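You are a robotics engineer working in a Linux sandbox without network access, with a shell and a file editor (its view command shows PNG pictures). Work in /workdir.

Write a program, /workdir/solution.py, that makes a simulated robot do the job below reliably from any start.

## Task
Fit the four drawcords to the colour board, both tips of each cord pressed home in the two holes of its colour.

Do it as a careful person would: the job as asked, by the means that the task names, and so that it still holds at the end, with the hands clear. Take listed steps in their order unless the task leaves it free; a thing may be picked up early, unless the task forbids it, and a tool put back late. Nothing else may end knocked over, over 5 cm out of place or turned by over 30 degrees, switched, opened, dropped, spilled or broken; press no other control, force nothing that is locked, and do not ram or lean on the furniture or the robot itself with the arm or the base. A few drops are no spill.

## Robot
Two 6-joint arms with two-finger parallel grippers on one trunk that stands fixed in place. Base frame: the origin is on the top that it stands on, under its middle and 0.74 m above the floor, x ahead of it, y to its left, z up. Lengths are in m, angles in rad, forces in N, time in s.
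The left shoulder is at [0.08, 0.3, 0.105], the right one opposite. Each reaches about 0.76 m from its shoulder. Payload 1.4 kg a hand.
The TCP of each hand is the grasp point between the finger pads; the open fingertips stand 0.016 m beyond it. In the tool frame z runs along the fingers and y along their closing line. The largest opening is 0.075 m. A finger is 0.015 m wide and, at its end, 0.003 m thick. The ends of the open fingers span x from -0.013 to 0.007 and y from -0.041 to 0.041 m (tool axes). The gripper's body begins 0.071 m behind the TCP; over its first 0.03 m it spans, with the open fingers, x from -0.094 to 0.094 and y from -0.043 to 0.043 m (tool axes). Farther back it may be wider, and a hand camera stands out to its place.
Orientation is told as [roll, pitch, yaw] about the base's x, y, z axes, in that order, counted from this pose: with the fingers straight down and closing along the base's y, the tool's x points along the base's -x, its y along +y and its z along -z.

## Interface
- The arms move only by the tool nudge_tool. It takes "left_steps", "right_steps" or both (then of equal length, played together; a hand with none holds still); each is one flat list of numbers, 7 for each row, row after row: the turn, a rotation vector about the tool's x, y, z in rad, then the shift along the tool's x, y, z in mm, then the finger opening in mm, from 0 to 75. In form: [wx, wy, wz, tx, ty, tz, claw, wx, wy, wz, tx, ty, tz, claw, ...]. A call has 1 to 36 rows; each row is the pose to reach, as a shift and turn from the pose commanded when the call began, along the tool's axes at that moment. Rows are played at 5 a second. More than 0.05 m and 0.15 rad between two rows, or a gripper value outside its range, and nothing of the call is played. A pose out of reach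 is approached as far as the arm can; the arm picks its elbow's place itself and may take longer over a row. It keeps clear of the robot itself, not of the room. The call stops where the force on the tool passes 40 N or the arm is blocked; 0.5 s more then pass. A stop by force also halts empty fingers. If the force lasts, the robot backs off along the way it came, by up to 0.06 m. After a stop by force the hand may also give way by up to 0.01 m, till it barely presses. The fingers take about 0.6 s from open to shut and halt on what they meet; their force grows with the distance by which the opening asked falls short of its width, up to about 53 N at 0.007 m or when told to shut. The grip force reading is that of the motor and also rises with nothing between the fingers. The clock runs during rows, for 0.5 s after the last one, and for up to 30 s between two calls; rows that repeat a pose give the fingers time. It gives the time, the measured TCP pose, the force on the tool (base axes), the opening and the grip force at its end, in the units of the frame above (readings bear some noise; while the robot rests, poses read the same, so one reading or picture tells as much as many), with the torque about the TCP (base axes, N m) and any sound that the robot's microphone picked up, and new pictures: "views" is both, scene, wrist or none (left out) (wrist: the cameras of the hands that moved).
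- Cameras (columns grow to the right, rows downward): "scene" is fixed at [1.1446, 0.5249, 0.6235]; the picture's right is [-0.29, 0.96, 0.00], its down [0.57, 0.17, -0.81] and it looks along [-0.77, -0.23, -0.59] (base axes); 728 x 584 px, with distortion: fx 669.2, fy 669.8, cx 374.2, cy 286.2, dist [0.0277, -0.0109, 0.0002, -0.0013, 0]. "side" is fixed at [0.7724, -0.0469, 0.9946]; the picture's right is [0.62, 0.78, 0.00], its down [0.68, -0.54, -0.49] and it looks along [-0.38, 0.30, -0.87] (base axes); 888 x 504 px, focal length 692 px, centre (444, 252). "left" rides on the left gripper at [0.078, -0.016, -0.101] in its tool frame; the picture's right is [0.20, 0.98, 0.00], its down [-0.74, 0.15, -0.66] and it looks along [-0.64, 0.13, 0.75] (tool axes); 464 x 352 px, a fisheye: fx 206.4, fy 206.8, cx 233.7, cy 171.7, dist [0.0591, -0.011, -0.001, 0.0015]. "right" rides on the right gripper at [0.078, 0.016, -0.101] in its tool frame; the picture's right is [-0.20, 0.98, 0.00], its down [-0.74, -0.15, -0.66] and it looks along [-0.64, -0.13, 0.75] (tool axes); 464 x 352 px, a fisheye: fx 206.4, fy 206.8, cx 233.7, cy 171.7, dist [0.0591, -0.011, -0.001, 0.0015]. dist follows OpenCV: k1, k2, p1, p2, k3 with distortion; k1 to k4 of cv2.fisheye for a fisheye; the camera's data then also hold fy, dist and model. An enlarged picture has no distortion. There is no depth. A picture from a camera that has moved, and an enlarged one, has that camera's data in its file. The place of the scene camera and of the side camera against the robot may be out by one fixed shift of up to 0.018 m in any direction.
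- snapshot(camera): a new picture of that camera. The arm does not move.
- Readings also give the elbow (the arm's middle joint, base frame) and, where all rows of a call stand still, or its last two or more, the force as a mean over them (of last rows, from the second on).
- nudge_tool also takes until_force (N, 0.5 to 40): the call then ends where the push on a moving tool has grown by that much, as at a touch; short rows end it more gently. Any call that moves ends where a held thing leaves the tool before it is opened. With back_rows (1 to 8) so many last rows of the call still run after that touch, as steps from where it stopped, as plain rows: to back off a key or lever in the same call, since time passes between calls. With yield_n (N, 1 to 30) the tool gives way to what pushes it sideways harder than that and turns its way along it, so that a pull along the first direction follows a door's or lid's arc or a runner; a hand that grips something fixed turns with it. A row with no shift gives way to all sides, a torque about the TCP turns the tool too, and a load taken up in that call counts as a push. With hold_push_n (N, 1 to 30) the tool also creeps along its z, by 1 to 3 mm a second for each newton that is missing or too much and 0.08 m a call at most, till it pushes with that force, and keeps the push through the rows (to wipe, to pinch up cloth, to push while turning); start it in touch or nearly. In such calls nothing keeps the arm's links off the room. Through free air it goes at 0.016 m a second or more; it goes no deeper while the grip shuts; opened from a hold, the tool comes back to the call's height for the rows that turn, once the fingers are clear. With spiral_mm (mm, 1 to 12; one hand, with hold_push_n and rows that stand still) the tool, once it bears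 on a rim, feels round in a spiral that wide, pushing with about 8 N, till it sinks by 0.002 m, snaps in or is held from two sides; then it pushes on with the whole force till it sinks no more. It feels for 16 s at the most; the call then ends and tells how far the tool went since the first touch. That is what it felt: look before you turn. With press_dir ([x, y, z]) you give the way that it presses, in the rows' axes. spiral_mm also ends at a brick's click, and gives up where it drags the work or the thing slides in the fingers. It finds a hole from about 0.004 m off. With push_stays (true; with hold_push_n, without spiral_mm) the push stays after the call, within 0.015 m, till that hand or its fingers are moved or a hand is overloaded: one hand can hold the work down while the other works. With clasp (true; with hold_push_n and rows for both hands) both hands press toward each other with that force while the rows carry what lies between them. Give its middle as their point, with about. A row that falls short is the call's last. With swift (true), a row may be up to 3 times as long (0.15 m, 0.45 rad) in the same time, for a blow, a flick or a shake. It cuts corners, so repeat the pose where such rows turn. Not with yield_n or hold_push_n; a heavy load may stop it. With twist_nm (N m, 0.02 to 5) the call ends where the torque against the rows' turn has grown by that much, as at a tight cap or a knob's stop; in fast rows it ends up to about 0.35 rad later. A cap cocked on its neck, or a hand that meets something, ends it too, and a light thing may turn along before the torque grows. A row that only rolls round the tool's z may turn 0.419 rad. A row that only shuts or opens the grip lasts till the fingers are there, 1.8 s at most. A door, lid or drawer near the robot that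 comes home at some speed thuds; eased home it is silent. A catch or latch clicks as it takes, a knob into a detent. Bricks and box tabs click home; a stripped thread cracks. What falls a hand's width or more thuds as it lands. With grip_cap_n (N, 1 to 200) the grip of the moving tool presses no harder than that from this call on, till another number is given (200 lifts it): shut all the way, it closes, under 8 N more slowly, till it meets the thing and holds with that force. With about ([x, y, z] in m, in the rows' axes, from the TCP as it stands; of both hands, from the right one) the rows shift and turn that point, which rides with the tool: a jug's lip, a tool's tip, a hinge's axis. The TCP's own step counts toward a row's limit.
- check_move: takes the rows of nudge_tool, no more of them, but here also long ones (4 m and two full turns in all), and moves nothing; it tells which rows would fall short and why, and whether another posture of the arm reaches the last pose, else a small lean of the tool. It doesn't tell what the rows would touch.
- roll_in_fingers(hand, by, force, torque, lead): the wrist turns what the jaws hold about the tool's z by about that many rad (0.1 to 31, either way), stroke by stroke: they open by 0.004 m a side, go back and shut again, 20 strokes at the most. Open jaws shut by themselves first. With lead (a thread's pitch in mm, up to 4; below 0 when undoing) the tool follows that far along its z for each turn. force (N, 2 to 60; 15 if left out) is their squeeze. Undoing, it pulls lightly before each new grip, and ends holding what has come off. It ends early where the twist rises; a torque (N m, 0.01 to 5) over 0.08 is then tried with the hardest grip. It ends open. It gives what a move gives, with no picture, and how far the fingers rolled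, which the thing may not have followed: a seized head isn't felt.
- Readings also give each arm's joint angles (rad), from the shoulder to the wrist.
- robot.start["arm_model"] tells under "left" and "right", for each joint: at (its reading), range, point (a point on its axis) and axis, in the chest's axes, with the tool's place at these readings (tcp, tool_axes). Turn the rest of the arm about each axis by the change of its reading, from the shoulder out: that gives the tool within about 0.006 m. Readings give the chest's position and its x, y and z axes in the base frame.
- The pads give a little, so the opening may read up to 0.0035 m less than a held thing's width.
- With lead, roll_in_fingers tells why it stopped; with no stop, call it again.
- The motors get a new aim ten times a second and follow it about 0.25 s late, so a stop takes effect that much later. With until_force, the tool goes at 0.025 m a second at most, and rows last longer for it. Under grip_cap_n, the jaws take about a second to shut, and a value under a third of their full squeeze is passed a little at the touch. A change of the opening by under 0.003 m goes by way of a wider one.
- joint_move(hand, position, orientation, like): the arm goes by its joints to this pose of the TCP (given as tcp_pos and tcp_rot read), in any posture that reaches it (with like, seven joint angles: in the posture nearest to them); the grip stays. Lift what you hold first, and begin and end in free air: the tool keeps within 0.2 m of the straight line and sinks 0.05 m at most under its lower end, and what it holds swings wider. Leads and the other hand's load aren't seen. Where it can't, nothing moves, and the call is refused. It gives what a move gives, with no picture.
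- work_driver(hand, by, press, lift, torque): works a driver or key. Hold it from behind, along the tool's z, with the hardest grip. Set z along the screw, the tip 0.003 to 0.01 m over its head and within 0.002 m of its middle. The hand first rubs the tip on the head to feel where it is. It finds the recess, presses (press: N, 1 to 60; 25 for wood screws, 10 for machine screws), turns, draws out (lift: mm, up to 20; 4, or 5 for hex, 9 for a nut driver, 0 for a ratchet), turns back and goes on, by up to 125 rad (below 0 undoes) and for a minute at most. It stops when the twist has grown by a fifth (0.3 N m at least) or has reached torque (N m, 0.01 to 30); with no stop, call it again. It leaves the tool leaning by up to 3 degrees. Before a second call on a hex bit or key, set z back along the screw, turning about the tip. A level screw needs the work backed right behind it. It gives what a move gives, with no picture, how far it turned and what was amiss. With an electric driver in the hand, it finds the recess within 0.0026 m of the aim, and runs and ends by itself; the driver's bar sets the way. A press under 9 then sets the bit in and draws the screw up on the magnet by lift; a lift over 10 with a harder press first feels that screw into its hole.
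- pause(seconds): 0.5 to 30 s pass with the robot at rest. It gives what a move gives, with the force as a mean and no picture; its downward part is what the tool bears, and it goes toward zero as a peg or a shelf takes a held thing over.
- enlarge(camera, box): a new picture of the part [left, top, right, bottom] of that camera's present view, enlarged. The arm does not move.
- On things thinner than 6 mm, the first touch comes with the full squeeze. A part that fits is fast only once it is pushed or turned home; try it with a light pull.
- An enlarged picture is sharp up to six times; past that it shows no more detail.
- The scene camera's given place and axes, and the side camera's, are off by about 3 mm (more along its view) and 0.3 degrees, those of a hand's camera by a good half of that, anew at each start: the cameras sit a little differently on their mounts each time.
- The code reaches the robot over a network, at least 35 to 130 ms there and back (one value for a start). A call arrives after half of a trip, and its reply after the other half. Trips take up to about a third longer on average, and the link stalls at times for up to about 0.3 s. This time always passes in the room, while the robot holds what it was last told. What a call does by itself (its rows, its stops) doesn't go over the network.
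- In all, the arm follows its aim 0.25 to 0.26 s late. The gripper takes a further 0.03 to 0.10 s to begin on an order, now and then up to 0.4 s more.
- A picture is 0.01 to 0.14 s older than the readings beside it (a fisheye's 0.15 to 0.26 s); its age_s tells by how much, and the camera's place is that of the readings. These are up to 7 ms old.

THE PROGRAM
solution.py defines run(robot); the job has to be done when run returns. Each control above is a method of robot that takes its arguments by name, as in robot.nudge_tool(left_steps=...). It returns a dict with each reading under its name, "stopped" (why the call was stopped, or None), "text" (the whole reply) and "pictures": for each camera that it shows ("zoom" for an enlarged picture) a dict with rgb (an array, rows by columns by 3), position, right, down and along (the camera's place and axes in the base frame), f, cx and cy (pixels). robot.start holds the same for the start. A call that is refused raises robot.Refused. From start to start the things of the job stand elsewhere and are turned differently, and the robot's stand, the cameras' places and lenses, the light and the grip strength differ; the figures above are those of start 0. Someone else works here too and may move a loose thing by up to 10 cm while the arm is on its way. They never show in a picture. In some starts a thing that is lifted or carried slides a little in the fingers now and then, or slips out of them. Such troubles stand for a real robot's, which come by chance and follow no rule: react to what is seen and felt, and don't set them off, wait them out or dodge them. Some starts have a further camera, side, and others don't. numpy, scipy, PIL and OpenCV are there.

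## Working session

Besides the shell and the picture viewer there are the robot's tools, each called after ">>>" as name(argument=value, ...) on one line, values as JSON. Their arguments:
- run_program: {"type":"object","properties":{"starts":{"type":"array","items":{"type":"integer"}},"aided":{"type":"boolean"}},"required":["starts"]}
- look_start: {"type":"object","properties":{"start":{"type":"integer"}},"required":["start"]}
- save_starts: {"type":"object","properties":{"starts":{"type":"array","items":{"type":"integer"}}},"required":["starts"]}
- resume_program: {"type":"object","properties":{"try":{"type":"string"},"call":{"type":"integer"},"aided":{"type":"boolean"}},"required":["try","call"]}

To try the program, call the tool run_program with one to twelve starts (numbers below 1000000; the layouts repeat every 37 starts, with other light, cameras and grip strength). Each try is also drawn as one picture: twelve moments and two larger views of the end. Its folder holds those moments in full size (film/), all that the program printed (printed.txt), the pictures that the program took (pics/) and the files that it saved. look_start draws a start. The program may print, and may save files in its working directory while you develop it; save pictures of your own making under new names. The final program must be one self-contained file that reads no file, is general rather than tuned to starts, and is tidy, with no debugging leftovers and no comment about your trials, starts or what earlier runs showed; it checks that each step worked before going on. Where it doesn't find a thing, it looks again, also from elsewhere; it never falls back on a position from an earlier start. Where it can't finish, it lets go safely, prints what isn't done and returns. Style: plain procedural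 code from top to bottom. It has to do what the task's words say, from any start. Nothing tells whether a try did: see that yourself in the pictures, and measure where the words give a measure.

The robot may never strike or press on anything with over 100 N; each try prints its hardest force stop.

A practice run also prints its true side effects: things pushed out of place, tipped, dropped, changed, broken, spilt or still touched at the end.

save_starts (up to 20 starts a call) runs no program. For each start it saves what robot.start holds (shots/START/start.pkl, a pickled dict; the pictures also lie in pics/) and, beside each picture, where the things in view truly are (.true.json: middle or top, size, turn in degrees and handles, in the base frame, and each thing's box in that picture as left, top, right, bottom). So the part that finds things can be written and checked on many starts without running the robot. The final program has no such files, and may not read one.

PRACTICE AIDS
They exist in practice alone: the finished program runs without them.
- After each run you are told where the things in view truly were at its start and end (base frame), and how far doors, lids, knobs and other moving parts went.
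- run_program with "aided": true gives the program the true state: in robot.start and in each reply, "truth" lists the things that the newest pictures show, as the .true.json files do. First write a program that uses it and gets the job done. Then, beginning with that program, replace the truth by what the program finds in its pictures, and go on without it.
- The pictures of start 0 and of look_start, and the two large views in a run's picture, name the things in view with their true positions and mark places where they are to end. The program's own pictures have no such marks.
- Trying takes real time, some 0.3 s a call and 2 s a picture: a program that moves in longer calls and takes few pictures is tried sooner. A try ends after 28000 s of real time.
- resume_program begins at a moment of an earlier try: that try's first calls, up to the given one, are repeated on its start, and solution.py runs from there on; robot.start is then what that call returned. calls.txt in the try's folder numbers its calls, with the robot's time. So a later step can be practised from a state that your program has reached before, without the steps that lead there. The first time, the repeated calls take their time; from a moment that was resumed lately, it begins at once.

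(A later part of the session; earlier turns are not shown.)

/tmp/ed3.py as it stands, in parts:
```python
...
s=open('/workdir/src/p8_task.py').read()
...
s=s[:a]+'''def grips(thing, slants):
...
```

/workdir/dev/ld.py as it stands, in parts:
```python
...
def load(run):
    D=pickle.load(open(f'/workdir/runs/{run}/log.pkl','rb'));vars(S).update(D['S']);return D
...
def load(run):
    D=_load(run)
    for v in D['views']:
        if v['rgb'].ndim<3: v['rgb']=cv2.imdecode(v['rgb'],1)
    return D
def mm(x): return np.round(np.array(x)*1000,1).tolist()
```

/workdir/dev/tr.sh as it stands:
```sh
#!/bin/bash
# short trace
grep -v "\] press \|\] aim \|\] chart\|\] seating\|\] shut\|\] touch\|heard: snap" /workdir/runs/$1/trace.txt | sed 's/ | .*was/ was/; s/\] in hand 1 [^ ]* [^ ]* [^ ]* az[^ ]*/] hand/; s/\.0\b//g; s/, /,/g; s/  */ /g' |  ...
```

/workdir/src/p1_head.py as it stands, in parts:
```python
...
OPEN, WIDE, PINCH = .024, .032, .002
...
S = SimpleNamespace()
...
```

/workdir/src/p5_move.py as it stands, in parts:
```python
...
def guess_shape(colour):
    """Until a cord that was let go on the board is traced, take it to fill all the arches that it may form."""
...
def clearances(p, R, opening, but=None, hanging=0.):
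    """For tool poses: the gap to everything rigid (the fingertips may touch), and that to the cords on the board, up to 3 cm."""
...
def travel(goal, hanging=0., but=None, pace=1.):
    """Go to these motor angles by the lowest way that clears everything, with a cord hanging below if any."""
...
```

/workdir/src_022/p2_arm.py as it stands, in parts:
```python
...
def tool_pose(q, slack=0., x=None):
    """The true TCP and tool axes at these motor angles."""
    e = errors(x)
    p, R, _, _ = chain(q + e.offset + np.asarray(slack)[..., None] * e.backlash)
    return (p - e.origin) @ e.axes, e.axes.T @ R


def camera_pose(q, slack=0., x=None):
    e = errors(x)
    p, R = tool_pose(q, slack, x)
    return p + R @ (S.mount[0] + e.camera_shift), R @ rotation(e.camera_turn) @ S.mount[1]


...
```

```bash
cd /workdir; for s in 8 3 9 5; do echo "#### $s"; dev/tr.sh 023_start$s 125 | grep -v "\] shapes\|\] down\|\] check .*1.00\|\] hand\|\] examine\|\] rough\|survey\|again" ; done
```

```text
#### 8
[27 38s] ===== orange
[41 42s] take 0.006 slant 39 cost 0.05 [ 0.42 -0.64 -0.64] [-105.2,-165.5,14.7]
[86 109s] second 1 o[131,53,16] az91 tilt17 p[0.82 0.87 0.88 0.82 0.74] b0.03 e[-1,-2,0]/18 
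[86 109s] take 0.006 slant 32 cost 0.22 [-0.04 -0.26 -0.97] [131.1,55,31.1]
[117 169s] seated [6,7]
[128 177s] ===== blue
[142 183s] shift to [179.1,102.2,16.4] 23 cost 0.62
[142 183s] take 0.002 slant -125 cost 0.27 [ 0.52 -0.24 -0.82] [255.1,35.1,16.4]
[169 223s] take 0.006 slant 40 cost 0.08 [ 0.63 -0.43 -0.64] [250.1,5.4,14.7]
[212 288s] second 1 b[87,94,15] az92 tilt33 p[0.51 0.87 0.89 0.27 0.7 ] b0.30 e[-1,-2,1]/33 
[212 288s] take 0.006 slant 33 cost 0.61 [ 0.17 0.01 -0.98] [85.5,91.3,29.4]
[242 347s] seated [4,5,6,7]
[253 355s] ===== red
[267 363s] take 0.006 slant 40 cost 0.08 [-0.43 -0.63 -0.64] [-242.6,-119.1,14.7]
[309 429s] second 1 r[-23,100,17] az9 tilt2 p[0.84 0.81 0.82 0.67 0.73] b0.02 e[-1,-2,1]/2 
[309 429s] take 0.006 slant 21 cost 0.51 [-0.07 -0.34 -0.94] [-22.7,103.9,32.3]
[343 493s] seated [2,3,4,5,6,7]
[354 503s] ===== green
[368 511s] shift to [94.4,150.3,16.7] 103 cost 0.63
[368 511s] take 0.006 slant 60 cost 0.31 [-0.18 -0.47 -0.87] [48.6,-104.7,16.7]
[400 554s] take 0.006 slant 39 cost 0.09 [ 0.76 -0.07 -0.64] [86.6,150.1,14.7]
[443 617s] second 0 [[-74,47,29,3],[6,96,13,41]]
[503 683s] take 0.006 slant 40 cost 0.23 [ 0.63 0.11 -0.77] [-82.1,43.8,44.5]
 ! 513 702.4 None ['heard: pop']
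[547 756s] second 0 [[-74,47,29,2],[18,97,12,49]]
[612 828s] take 0.006 slant 25 cost 0.58 [ 0.44 -0.08 -0.89] [-80.3,45.6,43.5]
 ! 621 844.4 None ['heard: pop']
[656 899s] second 0 [[-74,47,29,1],[11,98,11,51]]
#### 3
[26 37s] ===== orange
[40 42s] take 0.006 slant 39 cost 0.07 [-0.09 -0.76 -0.64] [-137.2,-162.9,14.7]
[81 110s] second 1 o[113,55,17] az110 tilt18 p[0.59 0.55 0.86 0.68 0.69] b0.14 e[-1,-3,1]/19 
[81 110s] take 0.002 slant 42 cost 1.18 [-0.16 -0.42 -0.89] [116.7,52.3,49.8]
[112 172s] second 1 o[193,164,7] az-3 tilt91 p[0.94 0.91 0.95 0.73 0.83] b0.04 e[-2,-2,0]/90 
[112 172s] take 0.006 slant 41 cost 0.43 [ 0.76 -0.04 -0.64] [177.5,164.8,14.7]
[142 225s] seated [6,7]
[153 235s] ===== blue
[167 242s] shift to [160.9,121.4,15.9] 44 cost 0.82
[167 242s] take 0.002 slant -130 cost 0.3 [ 0.39 -0.51 -0.77] [263.3,-4.8,15.9]
[228 318s] take 0.006 slant 39 cost 0.07 [ 0.4 -0.65 -0.64] [231.8,19.9,14.7]
[269 382s] second 1 b[17,94,17] az-23 tilt2 p[0.64 0.66 0.8 0.41 0.44] b0.20 e[-1,-2,1]/3 
[269 382s] take 0.006 slant 14 cost 0.84 [-0.01 -0.26 -0.97] [17.5,97.9,32.8]
[286 413s] second 1 b[9,93,15] az-179 tilt32 p[0.82 0.95 0.5 0.22 0.56] b0.31 e[-1,-1,1]/31 
[286 413s] take 0.002 slant -70 cost 1.99 [ 0.48 -0.54 -0.7 ] [18.7,98.3,44.7]
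[314 465s] second 1 b[85,253,8] az83 tilt73 p[0.88 0.92 0. 0.79 0.81] b0.04 e[-1,-3,0]/74 
[314 465s] take 0.006 slant 28 cost 0.55 [-0.04 0.72 -0.7 ] [85.2,240.9,17.2]
 ! 324 490.3 None ['heard: pop']
[343 522s] seated [4,5,6,7]
[354 531s] check 5 0.12 1 b[24,45,28] az-112 tilt2 p[-0.12 0.03 0.39 -0.13 0.38] b0.37 e[-1,89,-1]/1 
[354 531s] ===== blue
[365 542s] second 1 b[112,-76,14] az102 tilt42 p[0. 0. 0.3 0.52 0.74] b0.04 e[-1,-2,1]/43 
[365 542s] take 0.006 slant -60 cost 1.7 [ 0.18 -0.29 -0.94] [111.3,-78.4,28.6]
[393 591s] second 1 b[72,200,13] az73 tilt44 p[0.85 0.8 0.91 0.76 0.76] b0.07 e[0,-3,1]/46 
[393 591s] take 0.006 slant 29 cost 0.31 [ 0.36 0.22 -0.91] [67.3,195,26.8]
[422 648s] seated [4,5,6,7]
[433 657s] ===== red
[447 664s] shift to [88,179.7,16.1] 91 cost 0.76
[447 664s] take 0.006 slant 90 cost 0 [ 0. 0. -1.] [-261.2,-103.5,16.1]
[479 705s] take 0.006 slant 39 cost 0.22 [ 0.76 -0.07 -0.64] [73.4,180.3,14.7]
[523 773s] second 1 r[-30,97,17] az10 tilt8 p[0.78 0.76 0.95 0.56 0.75] b0.06 e[-1,-2,1]/8 
[523 773s] take 0.006 slant 19 cost 0.67 [ 0.07 -0.3 -0.95] [-30.7,100.9,32.1]
[552 830s] seated [2,3,4,5,6,7]
[563 842s] ===== green
[577 850s] shift to [111.7,134.7,16.9] 68 cost 0.51
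[577 850s] take 0.006 slant 65 cost 0.05 [ 0.17 -0.39 -0.91] [57.3,-180,16.9]
[609 891s] take 0.006 slant 40 cost 0.08 [ 0.59 0.49 -0.64] [108.9,210,14.7]
[652 961s] second 1 g[-52,89,16] az-6 tilt16 p[0.47 0.73 0.84 0.2 0.66] b0.34 e[-1,-2,0]/16 
[652 961s] take 0.006 slant 20 cost 0.79 [ 0.12 -0.36 -0.93] [-55,93.7,30.8]
[682 1018s] seated [0,1,2,3,4,5,6,7]
#### 9
[23 36s] ===== orange
[31 40s] take 0.006 slant 40 cost 0.35 [-0.09 -0.76 -0.64] [-128.5,-98.3,14.7]
[72 106s] second 1 o[87,95,12] az129 tilt48 p[0.59 0.88 0.7 0.08] b0.32 e[-1,-3,0]/49 
[72 106s] take 0.006 slant -68 cost 1.9 [-0.16 -0.5 -0.85] [90.7,96.5,23.8]
[98 152s] second 1 o[143,183,14] az62 tilt35 p[0.81 0.89 0.92 0.78] b0.02 e[-1,-3,0]/34 
[98 152s] take 0.006 slant 25 cost 0.21 [ 0.08 0.15 -0.98] [140.6,179.2,29.1]
[127 208s] seated [6,7]
[137 219s] ===== blue
[145 226s] shift to [167.1,94.7,15.3] 39 cost 0.76
[145 226s] take 0.002 slant -135 cost 0.33 [ 0.62 -0.34 -0.71] [285.4,-13.5,15.3]
[166 264s] take 0.006 slant 40 cost 0.08 [ 0.68 -0.35 -0.64] [270.5,23.8,14.7]
[207 330s] second 1 b[21,99,18] az26 tilt6 p[0.76 0.57 0.77 0.55] b0.13 e[-1,-3,2]/6 
[207 330s] take 0.006 slant 21 cost 0.52 [ 0.09 -0.33 -0.94] [19.6,103.3,33.3]
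[222 359s] second 1 b[-14,118,14] az93 tilt35 p[0.68 0.98 0.73 0.56] b0.11 e[-1,-2,0]/36 
[222 359s] take 0.006 slant 40 cost 0.21 [ 0. -0.09 -1. ] [-13.4,115.2,30.4]
[249 417s] seated [4,5,6,7]
 ! 250 419.6 None ['heard: pop']
[259 426s] check 5 0.81 1 b[24,44,28] az-99 tilt2 p[0.01 0.08 0.31 0.07] b0.23 e[-28,-55,16]/49 
[259 426s] ===== blue
[296 462s] take 0.006 slant 32 cost 0.01 [ 0.53 0.23 -0.82] [18.9,-47.1,45.6]
 ! 304 477.9 None ['heard: pop']
[349 549s] seated [5,6,7]
[359 559s] ===== red
[368 566s] shift to [102.9,166.6,16.8] 103 cost 0.68
[368 566s] take 0.006 slant 90 cost 0.1 [-0.17 0.02 -0.98] [-303.5,14.7,16.8]
[390 604s] take 0.006 slant 40 cost 0.2 [ 0.74 0.18 -0.64] [79,214.2,14.7]
[447 681s] second 1 r[-1,109,16] az10 tilt24 p[0.53 0.46 0.84 0.76] b0.02 e[-2,-2,1]/25 
[447 681s] take 0.006 slant 28 cost 0.24 [-0.09 -0. -1. ] [-1.9,108.5,31.2]
[477 739s] seated [2,3,5,6,7]
[487 748s] ===== green
[495 755s] shift to [96.9,164.3,16.9] 92 cost 0.51
[495 755s] take 0.006 slant 65 cost 0.05 [ 0.02 -0.42 -0.91] [52.3,-145.2,16.9]
[520 795s] take 0.006 slant 40 cost 0.3 [ 0.76 0.1 -0.64] [90.7,162.7,15.8]
[561 859s] second 1 g[4,94,13] az57 tilt41 p[0.64 0.74 0.81 0.11] b0.34 e[-1,-3,0]/42 
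[561 859s] take 0.006 slant 35 cost 0.66 [ 0.34 -0.02 -0.94] [-1.9,92.1,27.1]
[589 915s] seated [0,1,2,3,5,6,7]
[599 926s] ===== blue
[609 939s] second 0 [[26,46,30,0],[-126,-75,10,58]]
[621 954s] take 0.006 slant 35 cost 0.52 [-0.28 -0.2 -0.94] [-120.8,-70.6,23.5]
[649 1000s] seated [0,1,2,3,4,5,6,7]
#### 5
[27 38s] ===== orange
[40 52s] shift to [-30.2,148.1,16] 95 cost 0.94
[40 52s] take 0.002 slant 90 cost 0.18 [ 0. 0. -1.] [-235,32.2,16]
[63 96s] take 0.006 slant 40 cost 0.25 [ 0.77 -0.02 -0.64] [75.1,183.9,14.7]
[104 163s] second 1 o[67,104,17] az22 tilt17 p[0.8 0.75 0.67 0.63] b0.02 e[-1,-3,1]/16 
[104 163s] take 0.006 slant 23 cost 0.37 [ 0.07 -0.23 -0.97] [65.1,106.5,32.4]
[150 243s] seated [6,7]
[160 255s] ===== blue
[170 262s] shift to [171.2,175.1,14.7] 49 cost 1.67
[170 262s] take 0.002 slant -140 cost 0.37 [ 0.74 -0.2 -0.64] [296.9,-66.2,14.7]
 ! 177 280.7 stopped in row 2 (left hand): the held thing left the tool; the commanded pose is now the measured one ['stopped
[200 314s] take 0.006 slant 39 cost 0.14 [ 0.5 -0.58 -0.64] [233.4,67.1,14.7]
[239 376s] second 0 [[27,47,29,3],[89,97,14,36]]
[289 444s] take 0.006 slant 30 cost 0.46 [ 0.52 0.03 -0.85] [19,44.3,43]
 ! 298 462.4 None ['heard: pop']
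[331 518s] second 1 b[162,120,11] az56 tilt56 p[0.63 0.96 0.93 0.72] b0.05 e[-1,-3,0]/57 
[331 518s] take 0.006 slant 36 cost 0.02 [ 0.19 0.28 -0.94] [157,113.5,24.7]
[358 573s] seated [4,5,6,7]
[368 582s] ===== red
[378 589s] take 0.006 slant 40 cost 0.08 [-0.37 -0.67 -0.64] [-238.5,-184.9,14.7]
[417 656s] second 1 r[-17,99,17] az2 tilt7 p[0.81 0.77 0.92 0.47] b0.12 e[-1,-2,1]/7 
[417 656s] take 0.006 slant 26 cost 0.65 [-0.21 -0.32 -0.93] [-15,102.8,31.8]
[444 709s] seated [2,3,4,5,6,7]
[454 718s] ===== green
[464 726s] take 0.006 slant 40 cost 0.08 [ 0.31 -0.7 -0.64] [162.1,27.6,14.7]
[505 796s] second 1 g[-5,93,15] az82 tilt29 p[0.59 0.89 0.76 0.38] b0.10 e[-1,-2,0]/28 
[505 796s] take 0.006 slant 33 cost 0.57 [ 0. -0.09 -1. ] [-5,91.8,30.2]
[536 858s] seated [0,1,2,3,4,5,6,7]
```

```bash
cd /workdir; cat > dev/r4.py <<'E'
exec(open('/workdir/dev/ld.py').read())
run,n=sys.argv[1],int(sys.argv[2])
D=load(run)
L={l['n']:l for l in D['log']}
for k in range(n-7,n+3):
    if k in L:
        l=L[k];p,R=tool_pose(l['q']);print(l['n'],l['t'],mm(p),R[:,2].round(2),'cam',mm(camera_pose(l['q'])[0]),l['q'].round(2),l['F'],l['o'])
st=[s for s in D['states'] if 'shapes' in s and s['n']<n][-1]
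S.shapes=dict(st['shapes']);S.seated=st['seated']
if len(sys.argv)>3: c=int(sys.argv[3]);S.seated=S.seated|{2*c,2*c+1};guess_shape(c)
for c,P in S.shapes.items(): print(c,len(P),mm(P.min(0)),mm(P.max(0)))
S.q=L[n]['q0'];S.opening=OPEN
def go(w,pace=1.,rest=2):
    w=[S.q]+list(w)
    for a,b in zip(w,w[1:]):
        print('leg')
        for q in np.linspace(a,b,4)[1:]:
            p,R=tool_pose(q);print(mm(p),R[:,2].round(2),'cam',mm(camera_pose(q)[0]),clearances(p[None],R[None],OPEN))
travel(L[n]['q'])
E
python3 dev/r4.py 023_start0 177;python3 dev/r4.py 023_start9 250 2; grep -n "^\[1[67][0-9] " runs/023_start0/trace.txt | cut -c1-150
```

```text
170 276.8 [296.9, 0.6, 217.8] [ 0.78 -0.46 -0.42] cam [182.7, 55.0, 189.9] [-0.41  0.86  0.63  0.61  1.44 -0.21] [7.2, 3.1, 2.5] 0.003
171 280.6 [240.2, -24.7, 226.7] [ 0.9   0.06 -0.44] cam [118.4, -63.6, 206.0] [-0.19  0.75  0.76  0.7   2.16  0.45] [5.1, 1.1, 0.3] 0.003
172 286.9 [183.8, 136.3, 24.6] [ 0.76  0.12 -0.63] cam [60.0, 98.9, 30.6] [-0.46  0.48  1.86  0.07  1.94  0.28] [2.7, -1.4, 5.1] 0.003
173 288.2 [183.3, 135.8, 23.9] [ 0.76  0.11 -0.63] cam [59.3, 99.1, 29.9] [-0.46  0.48  1.86  0.06  1.94  0.27] [-2.0, -0.1, 0.4] 0.003
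174 289.8 [183.3, 135.8, 23.9] [ 0.76  0.11 -0.63] cam [59.3, 99.1, 29.9] [-0.46  0.48  1.86  0.06  1.94  0.27] [-1.5, 0.4, 0.9] 0.0241
175 291.4 [140.4, 121.0, 73.4] [ 0.79  0.1  -0.6 ] cam [16.6, 83.1, 75.1] [-0.39  0.25  1.99  0.13  1.99  0.34] [8.7, 2.5, -2.9] 0.0241
177 295.7 [-99.7, 81.4, 231.3] [ 0.33 -0.27 -0.9 ] cam [-197.2, 142.4, 290.8] [-0.09 -0.16  1.56  1.38  1.58 -0.08] [0.3, 0.8, -2.4] 0.0241
3 75 [52.0, -50.0, 53.0] [88.0, 58.0, 147.4]
leg
[144.8, 119.1, 108.0] [ 0.79  0.1  -0.6 ] cam [20.9, 81.3, 109.7] (array([0.024]), array([0.0263]))
[144.8, 119.1, 143.8] [ 0.79  0.1  -0.6 ] cam [21.0, 81.2, 145.4] (array([0.024]), array([0.0247]))
[140.4, 121.0, 180.0] [ 0.79  0.1  -0.6 ] cam [16.5, 83.1, 181.6] (array([0.024]), array([0.03]))
leg
[117.2, 108.6, 185.0] [ 0.76  0.04 -0.65] cam [-9.4, 82.6, 193.0] (array([0.024]), array([0.03]))
[92.7, 98.1, 190.3] [ 0.73 -0.01 -0.69] cam [-35.2, 84.1, 204.7] (array([0.024]), array([0.03]))
[67.2, 89.5, 195.7] [ 0.69 -0.06 -0.73] cam [-60.6, 87.5, 216.8] (array([0.024]), array([0.03]))
leg
[40.7, 83.0, 201.3] [ 0.64 -0.11 -0.76] cam [-85.4, 92.7, 229.1] (array([0.024]), array([0.03]))
[13.4, 78.5, 207.0] [ 0.59 -0.15 -0.8 ] cam [-109.6, 99.6, 241.6] (array([0.024]), array([0.03]))
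[-14.5, 76.1, 212.9] [ 0.53 -0.19 -0.83] cam [-132.9, 108.2, 254.1] (array([0.024]), array([0.03]))
leg
[-42.7, 75.8, 218.9] [ 0.47 -0.22 -0.86] cam [-155.4, 118.3, 266.5] (array([0.024]), array([0.03]))
[-71.2, 77.5, 225.1] [ 0.4  -0.25 -0.88] cam [-176.8, 129.7, 278.8] (array([0.024]), array([0.03]))
[-99.7, 81.4, 231.3] [ 0.33 -0.27 -0.9 ] cam [-197.2, 142.4, 290.8] (array([0.024]), array([0.03]))
243 406.2 [18.7, -47.1, 59.2] [ 0.59  0.21 -0.78] cam [9.6, -34.1, 189.4] [ 0.28  0.46  1.78  0.76  2.23 -1.77] [0.4, -1.6, 1.5] 0.0109
244 407.4 [18.5, -46.7, 57.6] [ 0.59  0.22 -0.78] cam [9.6, -34.1, 187.9] [ 0.28  0.46  1.78  0.76  2.23 -1.77] [0.0, -1.5, 2.1] 0.0109
245 409.8 [18.6, -46.5, 45.5] [ 0.58  0.21 -0.78] cam [10.1, -33.4, 175.7] [ 0.28  0.48  1.81  0.71  2.23 -1.78] [-0.3, -0.8, 8.2] 0.0108
246 412.0 [17.8, -47.3, 40.4] [ 0.58  0.21 -0.79] cam [10.0, -34.6, 170.7] [ 0.28  0.49  1.81  0.7   2.22 -1.78] [-0.7, -1.1, 13.4] 0.0108
247 413.7 [19.3, -47.1, 44.5] [ 0.59  0.22 -0.78] cam [9.6, -34.6, 174.7] [ 0.28  0.48  1.81  0.7   2.24 -1.78] [-0.1, -1.5, 1.4] 0.0108
248 415.1 [19.3, -47.1, 44.5] [ 0.59  0.22 -0.78] cam [9.6, -34.6, 174.7] [ 0.28  0.48  1.81  0.7   2.24 -1.78] [-0.1, -0.7, 0.8] 0.0244
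249 416.9 [-14.9, -56.6, 82.8] [ 0.56  0.23 -0.79] cam [-20.7, -44.9, 213.3] [ 0.37  0.44  1.69  0.97  2.22 -1.64] [-0.6, 10.5, -11.0] 0.0243
250 419.6 [-82.4, -133.8, 124.3] [ 0.59  0.23 -0.77] cam [-93.2, -122.9, 254.6] [ 0.6   0.68  1.18  1.42  2.24 -1.36] [-1.6, 0.0, -1.1] 0.0244
3 78 [76.0, -42.0, 53.0] [152.0, 66.0, 105.8]
2 30 [5.0, -45.0, 42.0] [45.0, 45.0, 163.9]
leg
[-20.6, -66.9, 87.5] [ 0.56  0.23 -0.79] cam [-26.8, -55.3, 218.0] (array([0.024]), array([0.03]))
[-26.9, -76.8, 92.2] [ 0.57  0.23 -0.79] cam [-33.4, -65.3, 222.7] (array([0.024]), array([0.03]))
[-33.6, -86.3, 96.8] [ 0.57  0.23 -0.79] cam [-40.5, -75.0, 227.3] (array([0.024]), array([0.03]))
leg
[-40.8, -95.4, 101.5] [ 0.57  0.23 -0.79] cam [-48.2, -84.2, 232.0] (array([0.024]), array([0.03]))
[-48.4, -104.1, 106.1] [ 0.58  0.23 -0.78] cam [-56.3, -92.9, 236.6] (array([0.024]), array([0.03]))
[-56.3, -112.2, 110.7] [ 0.58  0.23 -0.78] cam [-64.9, -101.2, 241.1] (array([0.024]), array([0.03]))
leg
[-64.7, -119.9, 115.3] [ 0.58  0.23 -0.78] cam [-73.9, -108.9, 245.7] (array([0.024]), array([0.03]))
[-73.4, -127.1, 119.8] [ 0.59  0.23 -0.77] cam [-83.4, -116.2, 250.2] (array([0.024]), array([0.03]))
[-82.4, -133.8, 124.3] [ 0.59  0.23 -0.77] cam [-93.2, -122.9, 254.6] (array([0.024]), array([0.03]))
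46:[162 256s] chart [556, 623, 205, 0] [0, 0, 0, 0]
47:[162 256s] rough 2 b[279, -138, 6] az-107 tilt88 p[0.8] b0.05 e[-1, -1, 0]/90 | b[239, -127, 7] az-111 tilt83 p[0.78] b0.05 e[0, -2, 1]/90 
48:[163 256s] examine 4 b[239, -127, 7] az-111 tilt84 p[0.86] b0.02 e[1, -2, 1]/90 | b[282, -139, 11] az-133 tilt56 p[0.79] b0.04 e[3, -2, 5]/90 
49:[163 256s] shift to [180.4, 146.4, 14.7] 42 cost 0.8
50:[163 256s] take 0.002 slant -140 cost 0.36 [ 0.65 -0.4  -0.64] [294.9, 0.1, 14.7]
51:[167 269s] down [0.8, 2.3, 2.0] F [-6.1, -2.0, 0.2] open 0.0319
52:[169 273s] shut [1.7, 0.8, 1.3] F [-3.6, -1.8, 1.2] open 0.003
```

View /workdir/runs/023_start0/shots0.jpg

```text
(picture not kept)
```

```bash
cd /workdir; ls; wc -l src/*; cat dev/build.sh; cat dev/e12.py; cat dev/sub.py; cat dev/tr.sh
```

```text
dev
pics
runs
shots
solution.py
src
src_022
src_old
start0
viz
  107 src/p1_head.py
   94 src/p2_arm.py
   87 src/p3_cam.py
  158 src/p4_board.py
  224 src/p5_move.py
  143 src/p6_tips.py
   47 src/p7_start.py
  816 src/p8_task.py
 1676 total
#!/bin/bash
# build.sh side|noside|mix shots [extra file]
cd /workdir
case $1 in side) W="True";; noside) W="False";; *) W="int(robot.start['pictures']['scene']['rgb'].sum())%2==0";; esac
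{ cat src/p[1-8]*.py; echo "SHOOT=$2"; echo "def WITH_SIDE(robot): return $W"; cat dev/log.py; [ -n "$3" ] && cat $3; } > solution.py
python3 -m pyflakes solution.py 2>/dev/null | grep -v redefinition | head
CAP=700
def sub(p,a,b):
    p='/workdir/src/'+p;s=open(p).read();assert s.count(a)==1,(p,a,s.count(a));open(p,'w').write(s.replace(a,b))
def cut(p,a,b,new):
    p='/workdir/src/'+p;s=open(p).read();assert s.count(a)==1,(p,a,s.count(a));i=s.index(a);j=s.index(b,i) if b else len(s);open(p,'w').write(s[:i]+new+s[j:])
#!/bin/bash
# short trace
grep -v "\] press \|\] aim \|\] chart\|\] seating\|\] shut\|\] touch\|heard: snap" /workdir/runs/$1/trace.txt | sed 's/ | .*was/ was/; s/\] in hand 1 [^ ]* [^ ]* [^ ]* az[^ ]*/] hand/; s/\.0\b//g; s/, /,/g; s/  */ /g' | cut -c1-${2:-130}
```

```bash
cd /workdir; cat src/p1_head.py src/p2_arm.py src/p3_cam.py
```

```text
"""Fit four drawcords to the colour board with the left arm.

Places are given in the board's frame: origin on the table under the board's middle, x along the
row of colours, z up. Lengths are in m, angles in rad unless a name says otherwise.
"""
from functools import lru_cache
from types import SimpleNamespace

import cv2
import numpy as np
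from scipy.ndimage import map_coordinates, maximum_filter
from scipy.optimize import least_squares
from scipy.spatial import ConvexHull, cKDTree
from scipy.spatial.transform import Rotation

UP = np.array([0., 0., 1.])
DEG = np.pi / 180

# The board: holes 2k and 2k + 1 belong to colour k.
COLOURS = ['green', 'red', 'blue', 'orange']
BOARD_HALF = np.array([.104, .079])
BOARD_TOP = .022
HOLES = np.array([[x, y, BOARD_TOP] for x in (-.075, -.025, .025, .075) for y in (-.045, .045)])
RING = .013

# A cord's tip, measured from its middle along its axis toward the pin.
PIN_END = .016
SHOULDER = .007
PROFILE = np.array([[SHOULDER, .0061], [-.008, .0063], [-.013, .0053], [-.016, .0036]])
BODY_MIDDLE = -.004
TIP_RADIUS, CORD_RADIUS = .006, .002
CORD_LENGTH = .265
# How far from its seated tip a cord's other tip is laid to wait, and the height from which a held cord hangs free.
LANE, HANGING = .21, .23

# The chart of the table, and the height taken for anything else that stands on it.
MAP_HALF, MAP_STEP, TALL = .6, .003, .13

# The arm: how far each joint trails its command (rad), and its stiffness (N m/rad).
JOINTS = [0, 1, 3, 4, 5, 6]
LAG = np.array([.0045, .012, .010, .012, .009, .010])
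STIFFNESS = np.array([80., 80., 80., 20., 10., 10.])
# Left unused at each end of a joint's range, to stay over the table and out of the stretched postures.
RANGE_INSET = np.array([[1.85, -1.85], [.95, -.02], [.56, -.5], [.02, -.02], [.25, -.25], [.02, -.02]])

# A finger's outline in tool x and z, with its thickness there.
FINGER = np.array([[10, -55, 24], [9, -25, 13], [8, -8, 6], [7, 5, 4], [7, 16, 3], [-5, 16, 3], [-13, 8, 4], [-26, -4, 7],
                   [-40, -17, 10], [-60, -32, 14], [-75, -41, 16], [-88, -48, 18]]) / 1000
# The box round the hand in which distances to it are tabled.
HAND_BOX, HAND_STEP = np.array([[-.14, -.1, -.27], [.14, .1, .05]]), .003
PAD = np.array([.001, 0, .010])
# Finger openings: round a lying tip, round anything else, and on a cord, which a full squeeze would crush.
OPEN, WIDE, PINCH = .024, .032, .002
# How far the hand gives when the pin is pressed lightly on the board.
GIVE = .0015

S = SimpleNamespace()


# ---------------------------------------------------------------- geometry

def unit(v):
    return v / np.maximum(np.linalg.norm(v, axis=-1, keepdims=True), 1e-12)


def apply(R, v):
    return (R @ np.asarray(v)[..., None])[..., 0]


def rotation(vector):
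    return Rotation.from_rotvec(vector).as_matrix()


def rotvec(R):
    return Rotation.from_matrix(R).as_rotvec()


def turn(axis, angle):
    K = np.cross(np.eye(3), axis)
    angle = np.asarray(angle)[..., None, None]
    return np.eye(3) + np.sin(angle) * K + (1 - np.cos(angle)) * (K @ K)


def heading(azimuth):
    return np.stack([np.cos(azimuth), np.sin(azimuth), np.zeros_like(azimuth)], -1)


def leaning(azimuth, lean):
    """Tool axes with the fingers leaning toward an azimuth: camera below if lean > 0, else on top."""
    return turn(UP, azimuth + np.pi * (np.asarray(lean) < 0)) @ turn([0, 1, 0], -np.asarray(lean)) @ np.diag([-1., 1, -1])


def laying(azimuth, slant):
    """Tool axes that lay a tip, held at this slant, flat with its pin toward an azimuth."""
    return turn(UP, azimuth + np.pi * (slant < 0)) @ turn([0, 1, 0], slant - np.copysign(np.pi / 2, slant)) @ np.diag([-1., 1, -1])


def bow(start, corner, end):
    """Places along a curve that sets out toward a corner and comes in from it."""
    t = np.linspace(0, 1, 11)[1:, None]
    return (1 - t) ** 2 * start + 2 * t * (1 - t) * corner + t ** 2 * end


def combinations(*values):
    return [g.ravel() for g in np.meshgrid(*values, indexing='ij')]


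# ---------------------------------------------------------------- the arm's model

def chain(q):
    """TCP, tool axes, joint axes and joint places in the base frame."""
    R, shift, axes, points = np.eye(3), np.zeros(3), [], []
    for i in range(6):
        axes.append(R @ S.axis[i])
        points.append(R @ S.point[i] + shift)
        Q = turn(S.axis[i], q[..., i] - S.at[i])
        shift = shift + apply(R, S.point[i] - Q @ S.point[i])
        R = R @ Q
    return R @ S.tcp + shift, R @ S.tool, axes, points


def jacobian(q, place):
    _, _, axes, points = chain(q)
    return np.vstack([np.cross(axes, place - np.array(points)).T, np.array(axes).T])


def load_arm(start):
    """Take the arm's model, restated at the posture where its axes lie along the base's."""
    model = start['arm_model']['left']
    chest = np.array(start['chest position'])
    S.at = np.array(model['at'])[JOINTS]
    S.range = np.array(model['range'])[JOINTS] + RANGE_INSET
    S.axis, S.point = unit(np.array(model['axis'])[JOINTS]), np.array(model['point'])[JOINTS] + chest
    S.tcp = np.array(model['tcp']) + chest
    S.tool = Rotation.from_matrix(np.array(model['tool_axes']).T).as_matrix()
    square = np.array([0, S.at[1], S.at[2], S.at[3] + np.arcsin(S.axis[4, 2]), np.pi / 2, 0])
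    S.tcp, S.tool, S.axis, S.point = map(np.array, chain(square))
    S.at = square
    S.q = np.array(start['left_joint angles'])[JOINTS]
    S.command, S.slack, S.reply = S.q.copy(), 0., start
    picture = start['pictures']['left']
    tool = Rotation.from_euler('xyz', start['left_tcp_rot']).as_matrix() @ np.diag([-1., 1, -1])
    S.mount = (picture['position'] - np.array(start['left_tcp_pos'])) @ tool, tool.T @ camera_axes(picture)


def errors(x=None):
    """The calibration, by name."""
    x = S.calibration if x is None else x
    return SimpleNamespace(offset=x[:6], origin=S.board[:3] + x[6:9], axes=rotation(x[9:12]) @ turn(UP, S.board[3]),
                           camera_shift=x[12:15], camera_turn=x[15:18], backlash=x[18] * np.eye(6)[0])


def tool_pose(q, slack=0., x=None):
    """The true TCP and tool axes at these motor angles."""
    e = errors(x)
    p, R, _, _ = chain(q + e.offset + np.asarray(slack)[..., None] * e.backlash)
    return (p - e.origin) @ e.axes, e.axes.T @ R


def camera_pose(q, slack=0., x=None):
    e = errors(x)
    p, R = tool_pose(q, slack, x)
    return p + R @ (S.mount[0] + e.camera_shift), R @ rotation(e.camera_turn) @ S.mount[1]


def hand():
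    return tool_pose(S.q, S.slack)


def motor_angles(p, R):
    """Motor angles for true tool poses; a place out of reach leaves the elbow past its range."""
    e = errors()
    M = e.axes @ R @ S.tool.T
    wrist = np.array([S.point[5, 0], S.point[0, 1], S.point[4, 2]])
    W = p @ e.axes.T + e.origin + M @ (wrist - S.tcp) - S.point[0]
    swing = np.arctan2(W[..., 1], W[..., 0])
    M = turn(UP, -swing) @ M
    pitch = np.arctan2(M[..., 0, 2], M[..., 2, 2])
    yaw = -np.arcsin(np.clip(M[..., 1, 2], -1, 1))
    roll = np.arctan2(M[..., 1, 0], M[..., 1, 1])
    foot, upper, fore, last = np.diff([*S.point[:4], wrist], axis=0) @ [1, 0, 1j]
    goal = np.hypot(W[..., 0], W[..., 1]) + 1j * W[..., 2] - foot - last * np.exp(-1j * pitch)
    cosine = (abs(goal) ** 2 - abs(upper) ** 2 - abs(fore) ** 2) / (2 * abs(upper * fore))
    elbow = np.angle(fore / upper) + np.arccos(np.clip(cosine, -1, 1))
    shoulder = np.angle((upper + fore * np.exp(-1j * elbow)) / goal)
    q = np.stack([-swing, shoulder, elbow - np.maximum(cosine - 1, 0), pitch - shoulder - elbow, yaw, roll], -1)
    return q + S.at - e.offset


def spare(q):
    """The least angle that any joint has left before the end of its useful range."""
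    return np.minimum(q - S.range[:, 0], S.range[:, 1] - q).min(-1)


def outward(place):
    """The azimuth in which a place lies from the arm's foot."""
    e = errors()
    d = place - (S.point[0] - e.origin) @ e.axes
    return np.arctan2(d[..., 1], d[..., 0])


# ---------------------------------------------------------------- cameras

def camera_axes(picture):
    return Rotation.from_matrix(np.stack([picture['right'], picture['down'], picture['along']], 1)).as_matrix()


def project(view, P):
    """Pixels (column, row) of places."""
    X = (P - view['position']) @ view['axes']
    if view.get('model') == 'fisheye':
        r = np.maximum(np.hypot(X[..., 0], X[..., 1]), 1e-9)
        t = np.arctan2(r, X[..., 2])
        scale = t * np.polyval([*view['dist'][::-1], 1], t * t) / r
        x, y = X[..., 0] * scale, X[..., 1] * scale
    else:
        depth = np.maximum(X[..., 2], 1e-3)
        x, y = np.clip(X[..., 0] / depth, -1.5, 1.5), np.clip(X[..., 1] / depth, -1.5, 1.5)
        if 'dist' in view:
            k1, k2, p1, p2, k3 = view['dist']
            r2 = x * x + y * y
            g = np.polyval([k3, k2, k1, 1], r2)
            x, y = x * g + 2 * p1 * x * y + p2 * (r2 + 2 * x * x), y * g + p1 * (r2 + 2 * y * y) + 2 * p2 * x * y
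    return np.stack([view['cx'] + view['f'] * x, view['cy'] + view.get('fy', view['f']) * y], -1)


def rays(view, pixels):
    xy = (pixels - [view['cx'], view['cy']]) / [view['f'], view.get('fy', view['f'])]
    if view.get('model') == 'fisheye':
        t = bent = np.linalg.norm(xy, axis=1)
        for _ in range(12):
            t = bent / np.polyval([*view['dist'][::-1], 1], t * t)
        return np.c_[unit(xy) * np.sin(t)[:, None], np.cos(t)] @ view['axes'].T
    if 'dist' in view:
        xy = cv2.undistortPoints(xy[:, None], np.eye(3), np.array(view['dist'], float))[:, 0]
    return unit(np.c_[xy, np.ones(len(xy))]) @ view['axes'].T


def sample(image, pixels, order=1):
    return map_coordinates(image, [pixels[..., 1], pixels[..., 0]], order=order)


def make_view(picture, position, axes, balance=None):
    """A picture with its camera's true pose, and each pixel labelled 1 to 4 by colour or marked as pale."""
    rgb = picture['rgb'].astype(np.float32)
    if balance is None:
        high, low = rgb.max(2), rgb.min(2)
        plain = (high < 250) & (high - low <= .35 * high)
        white = np.median(rgb[plain & (high >= np.percentile(high[plain], 65))], 0)
        balance = (np.array([1.04, 1, .93]) / white).astype(np.float32)
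    h, s, v = cv2.split(cv2.cvtColor(rgb * balance, cv2.COLOR_RGB2HSV))
    label = np.zeros(h.shape, np.uint8)
    label[(h > 85) & (h < 170) & (s > .25) & (v > .1)] = 1
    label[((h > 335) | (h < 10)) & (s > .4) & (v > .15)] = 2
    label[(h > 195) & (h < 255) & (s > .3) & (v > .12)] = 3
    label[(h >= 10) & (h < 42) & (s > np.interp(h, [22, 29], [.43, .6])) & (v > .25)] = 4
    label[(label == 4) & maximum_filter(label == 2, 5)] = 0
    pale = (s < np.where((h > 25) & (h < 80), .33, .2)) & (v > .5)
    return dict(picture, position=position, axes=axes, balance=balance, label=label, pale=pale)


def enlarged(view, place, radius):
    """An enlarged view of what lies within a radius of a place, or None if it is out of the picture."""
    rows, columns = view['label'].shape
    u = project(view, place)
    half = np.clip(view['f'] * radius / np.linalg.norm(place - view['position']), columns / 12, rows / 2 - 1)
    if not (0 < u[0] < columns and 0 < u[1] < rows):
        return None
    u = np.clip(u, half, [columns - half, rows - half])
    box = [int(u[0] - half), int(u[1] - half), int(u[0] + half), int(u[1] + half)]
    zoom = S.robot.enlarge(camera=view['camera'], box=box)['pictures']['zoom']
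    axes = view['axes'] @ camera_axes(view).T @ camera_axes(zoom)
    doubt = view.get('doubt', 0) + .005 * max(np.linalg.norm(place) - .1, 0) * (2 if view['camera'] == 'left' else .6)
    zoom = make_view(dict(zoom, camera=view['camera'], doubt=doubt), view['position'], axes, view['balance'])
    return zoom if view['camera'] == 'left' else without_arm(zoom)


def without_arm(view):
    """A view in which the arm's white links do not pass for bare ground."""
    e = errors()
    joints = (np.array(chain(S.q + e.offset)[3][:4]) - e.origin) @ e.axes
    hidden = np.zeros(view['pale'].shape, np.uint8)
    for place in np.linspace(joints[:-1], joints[1:], 12).reshape(-1, 3):
        radius = .055 * view['f'] / np.linalg.norm(place - view['position'])
        cv2.circle(hidden, project(view, place).astype(int).tolist(), int(radius), 1, -1)
    return dict(view, pale=view['pale'] & (hidden == 0))
```

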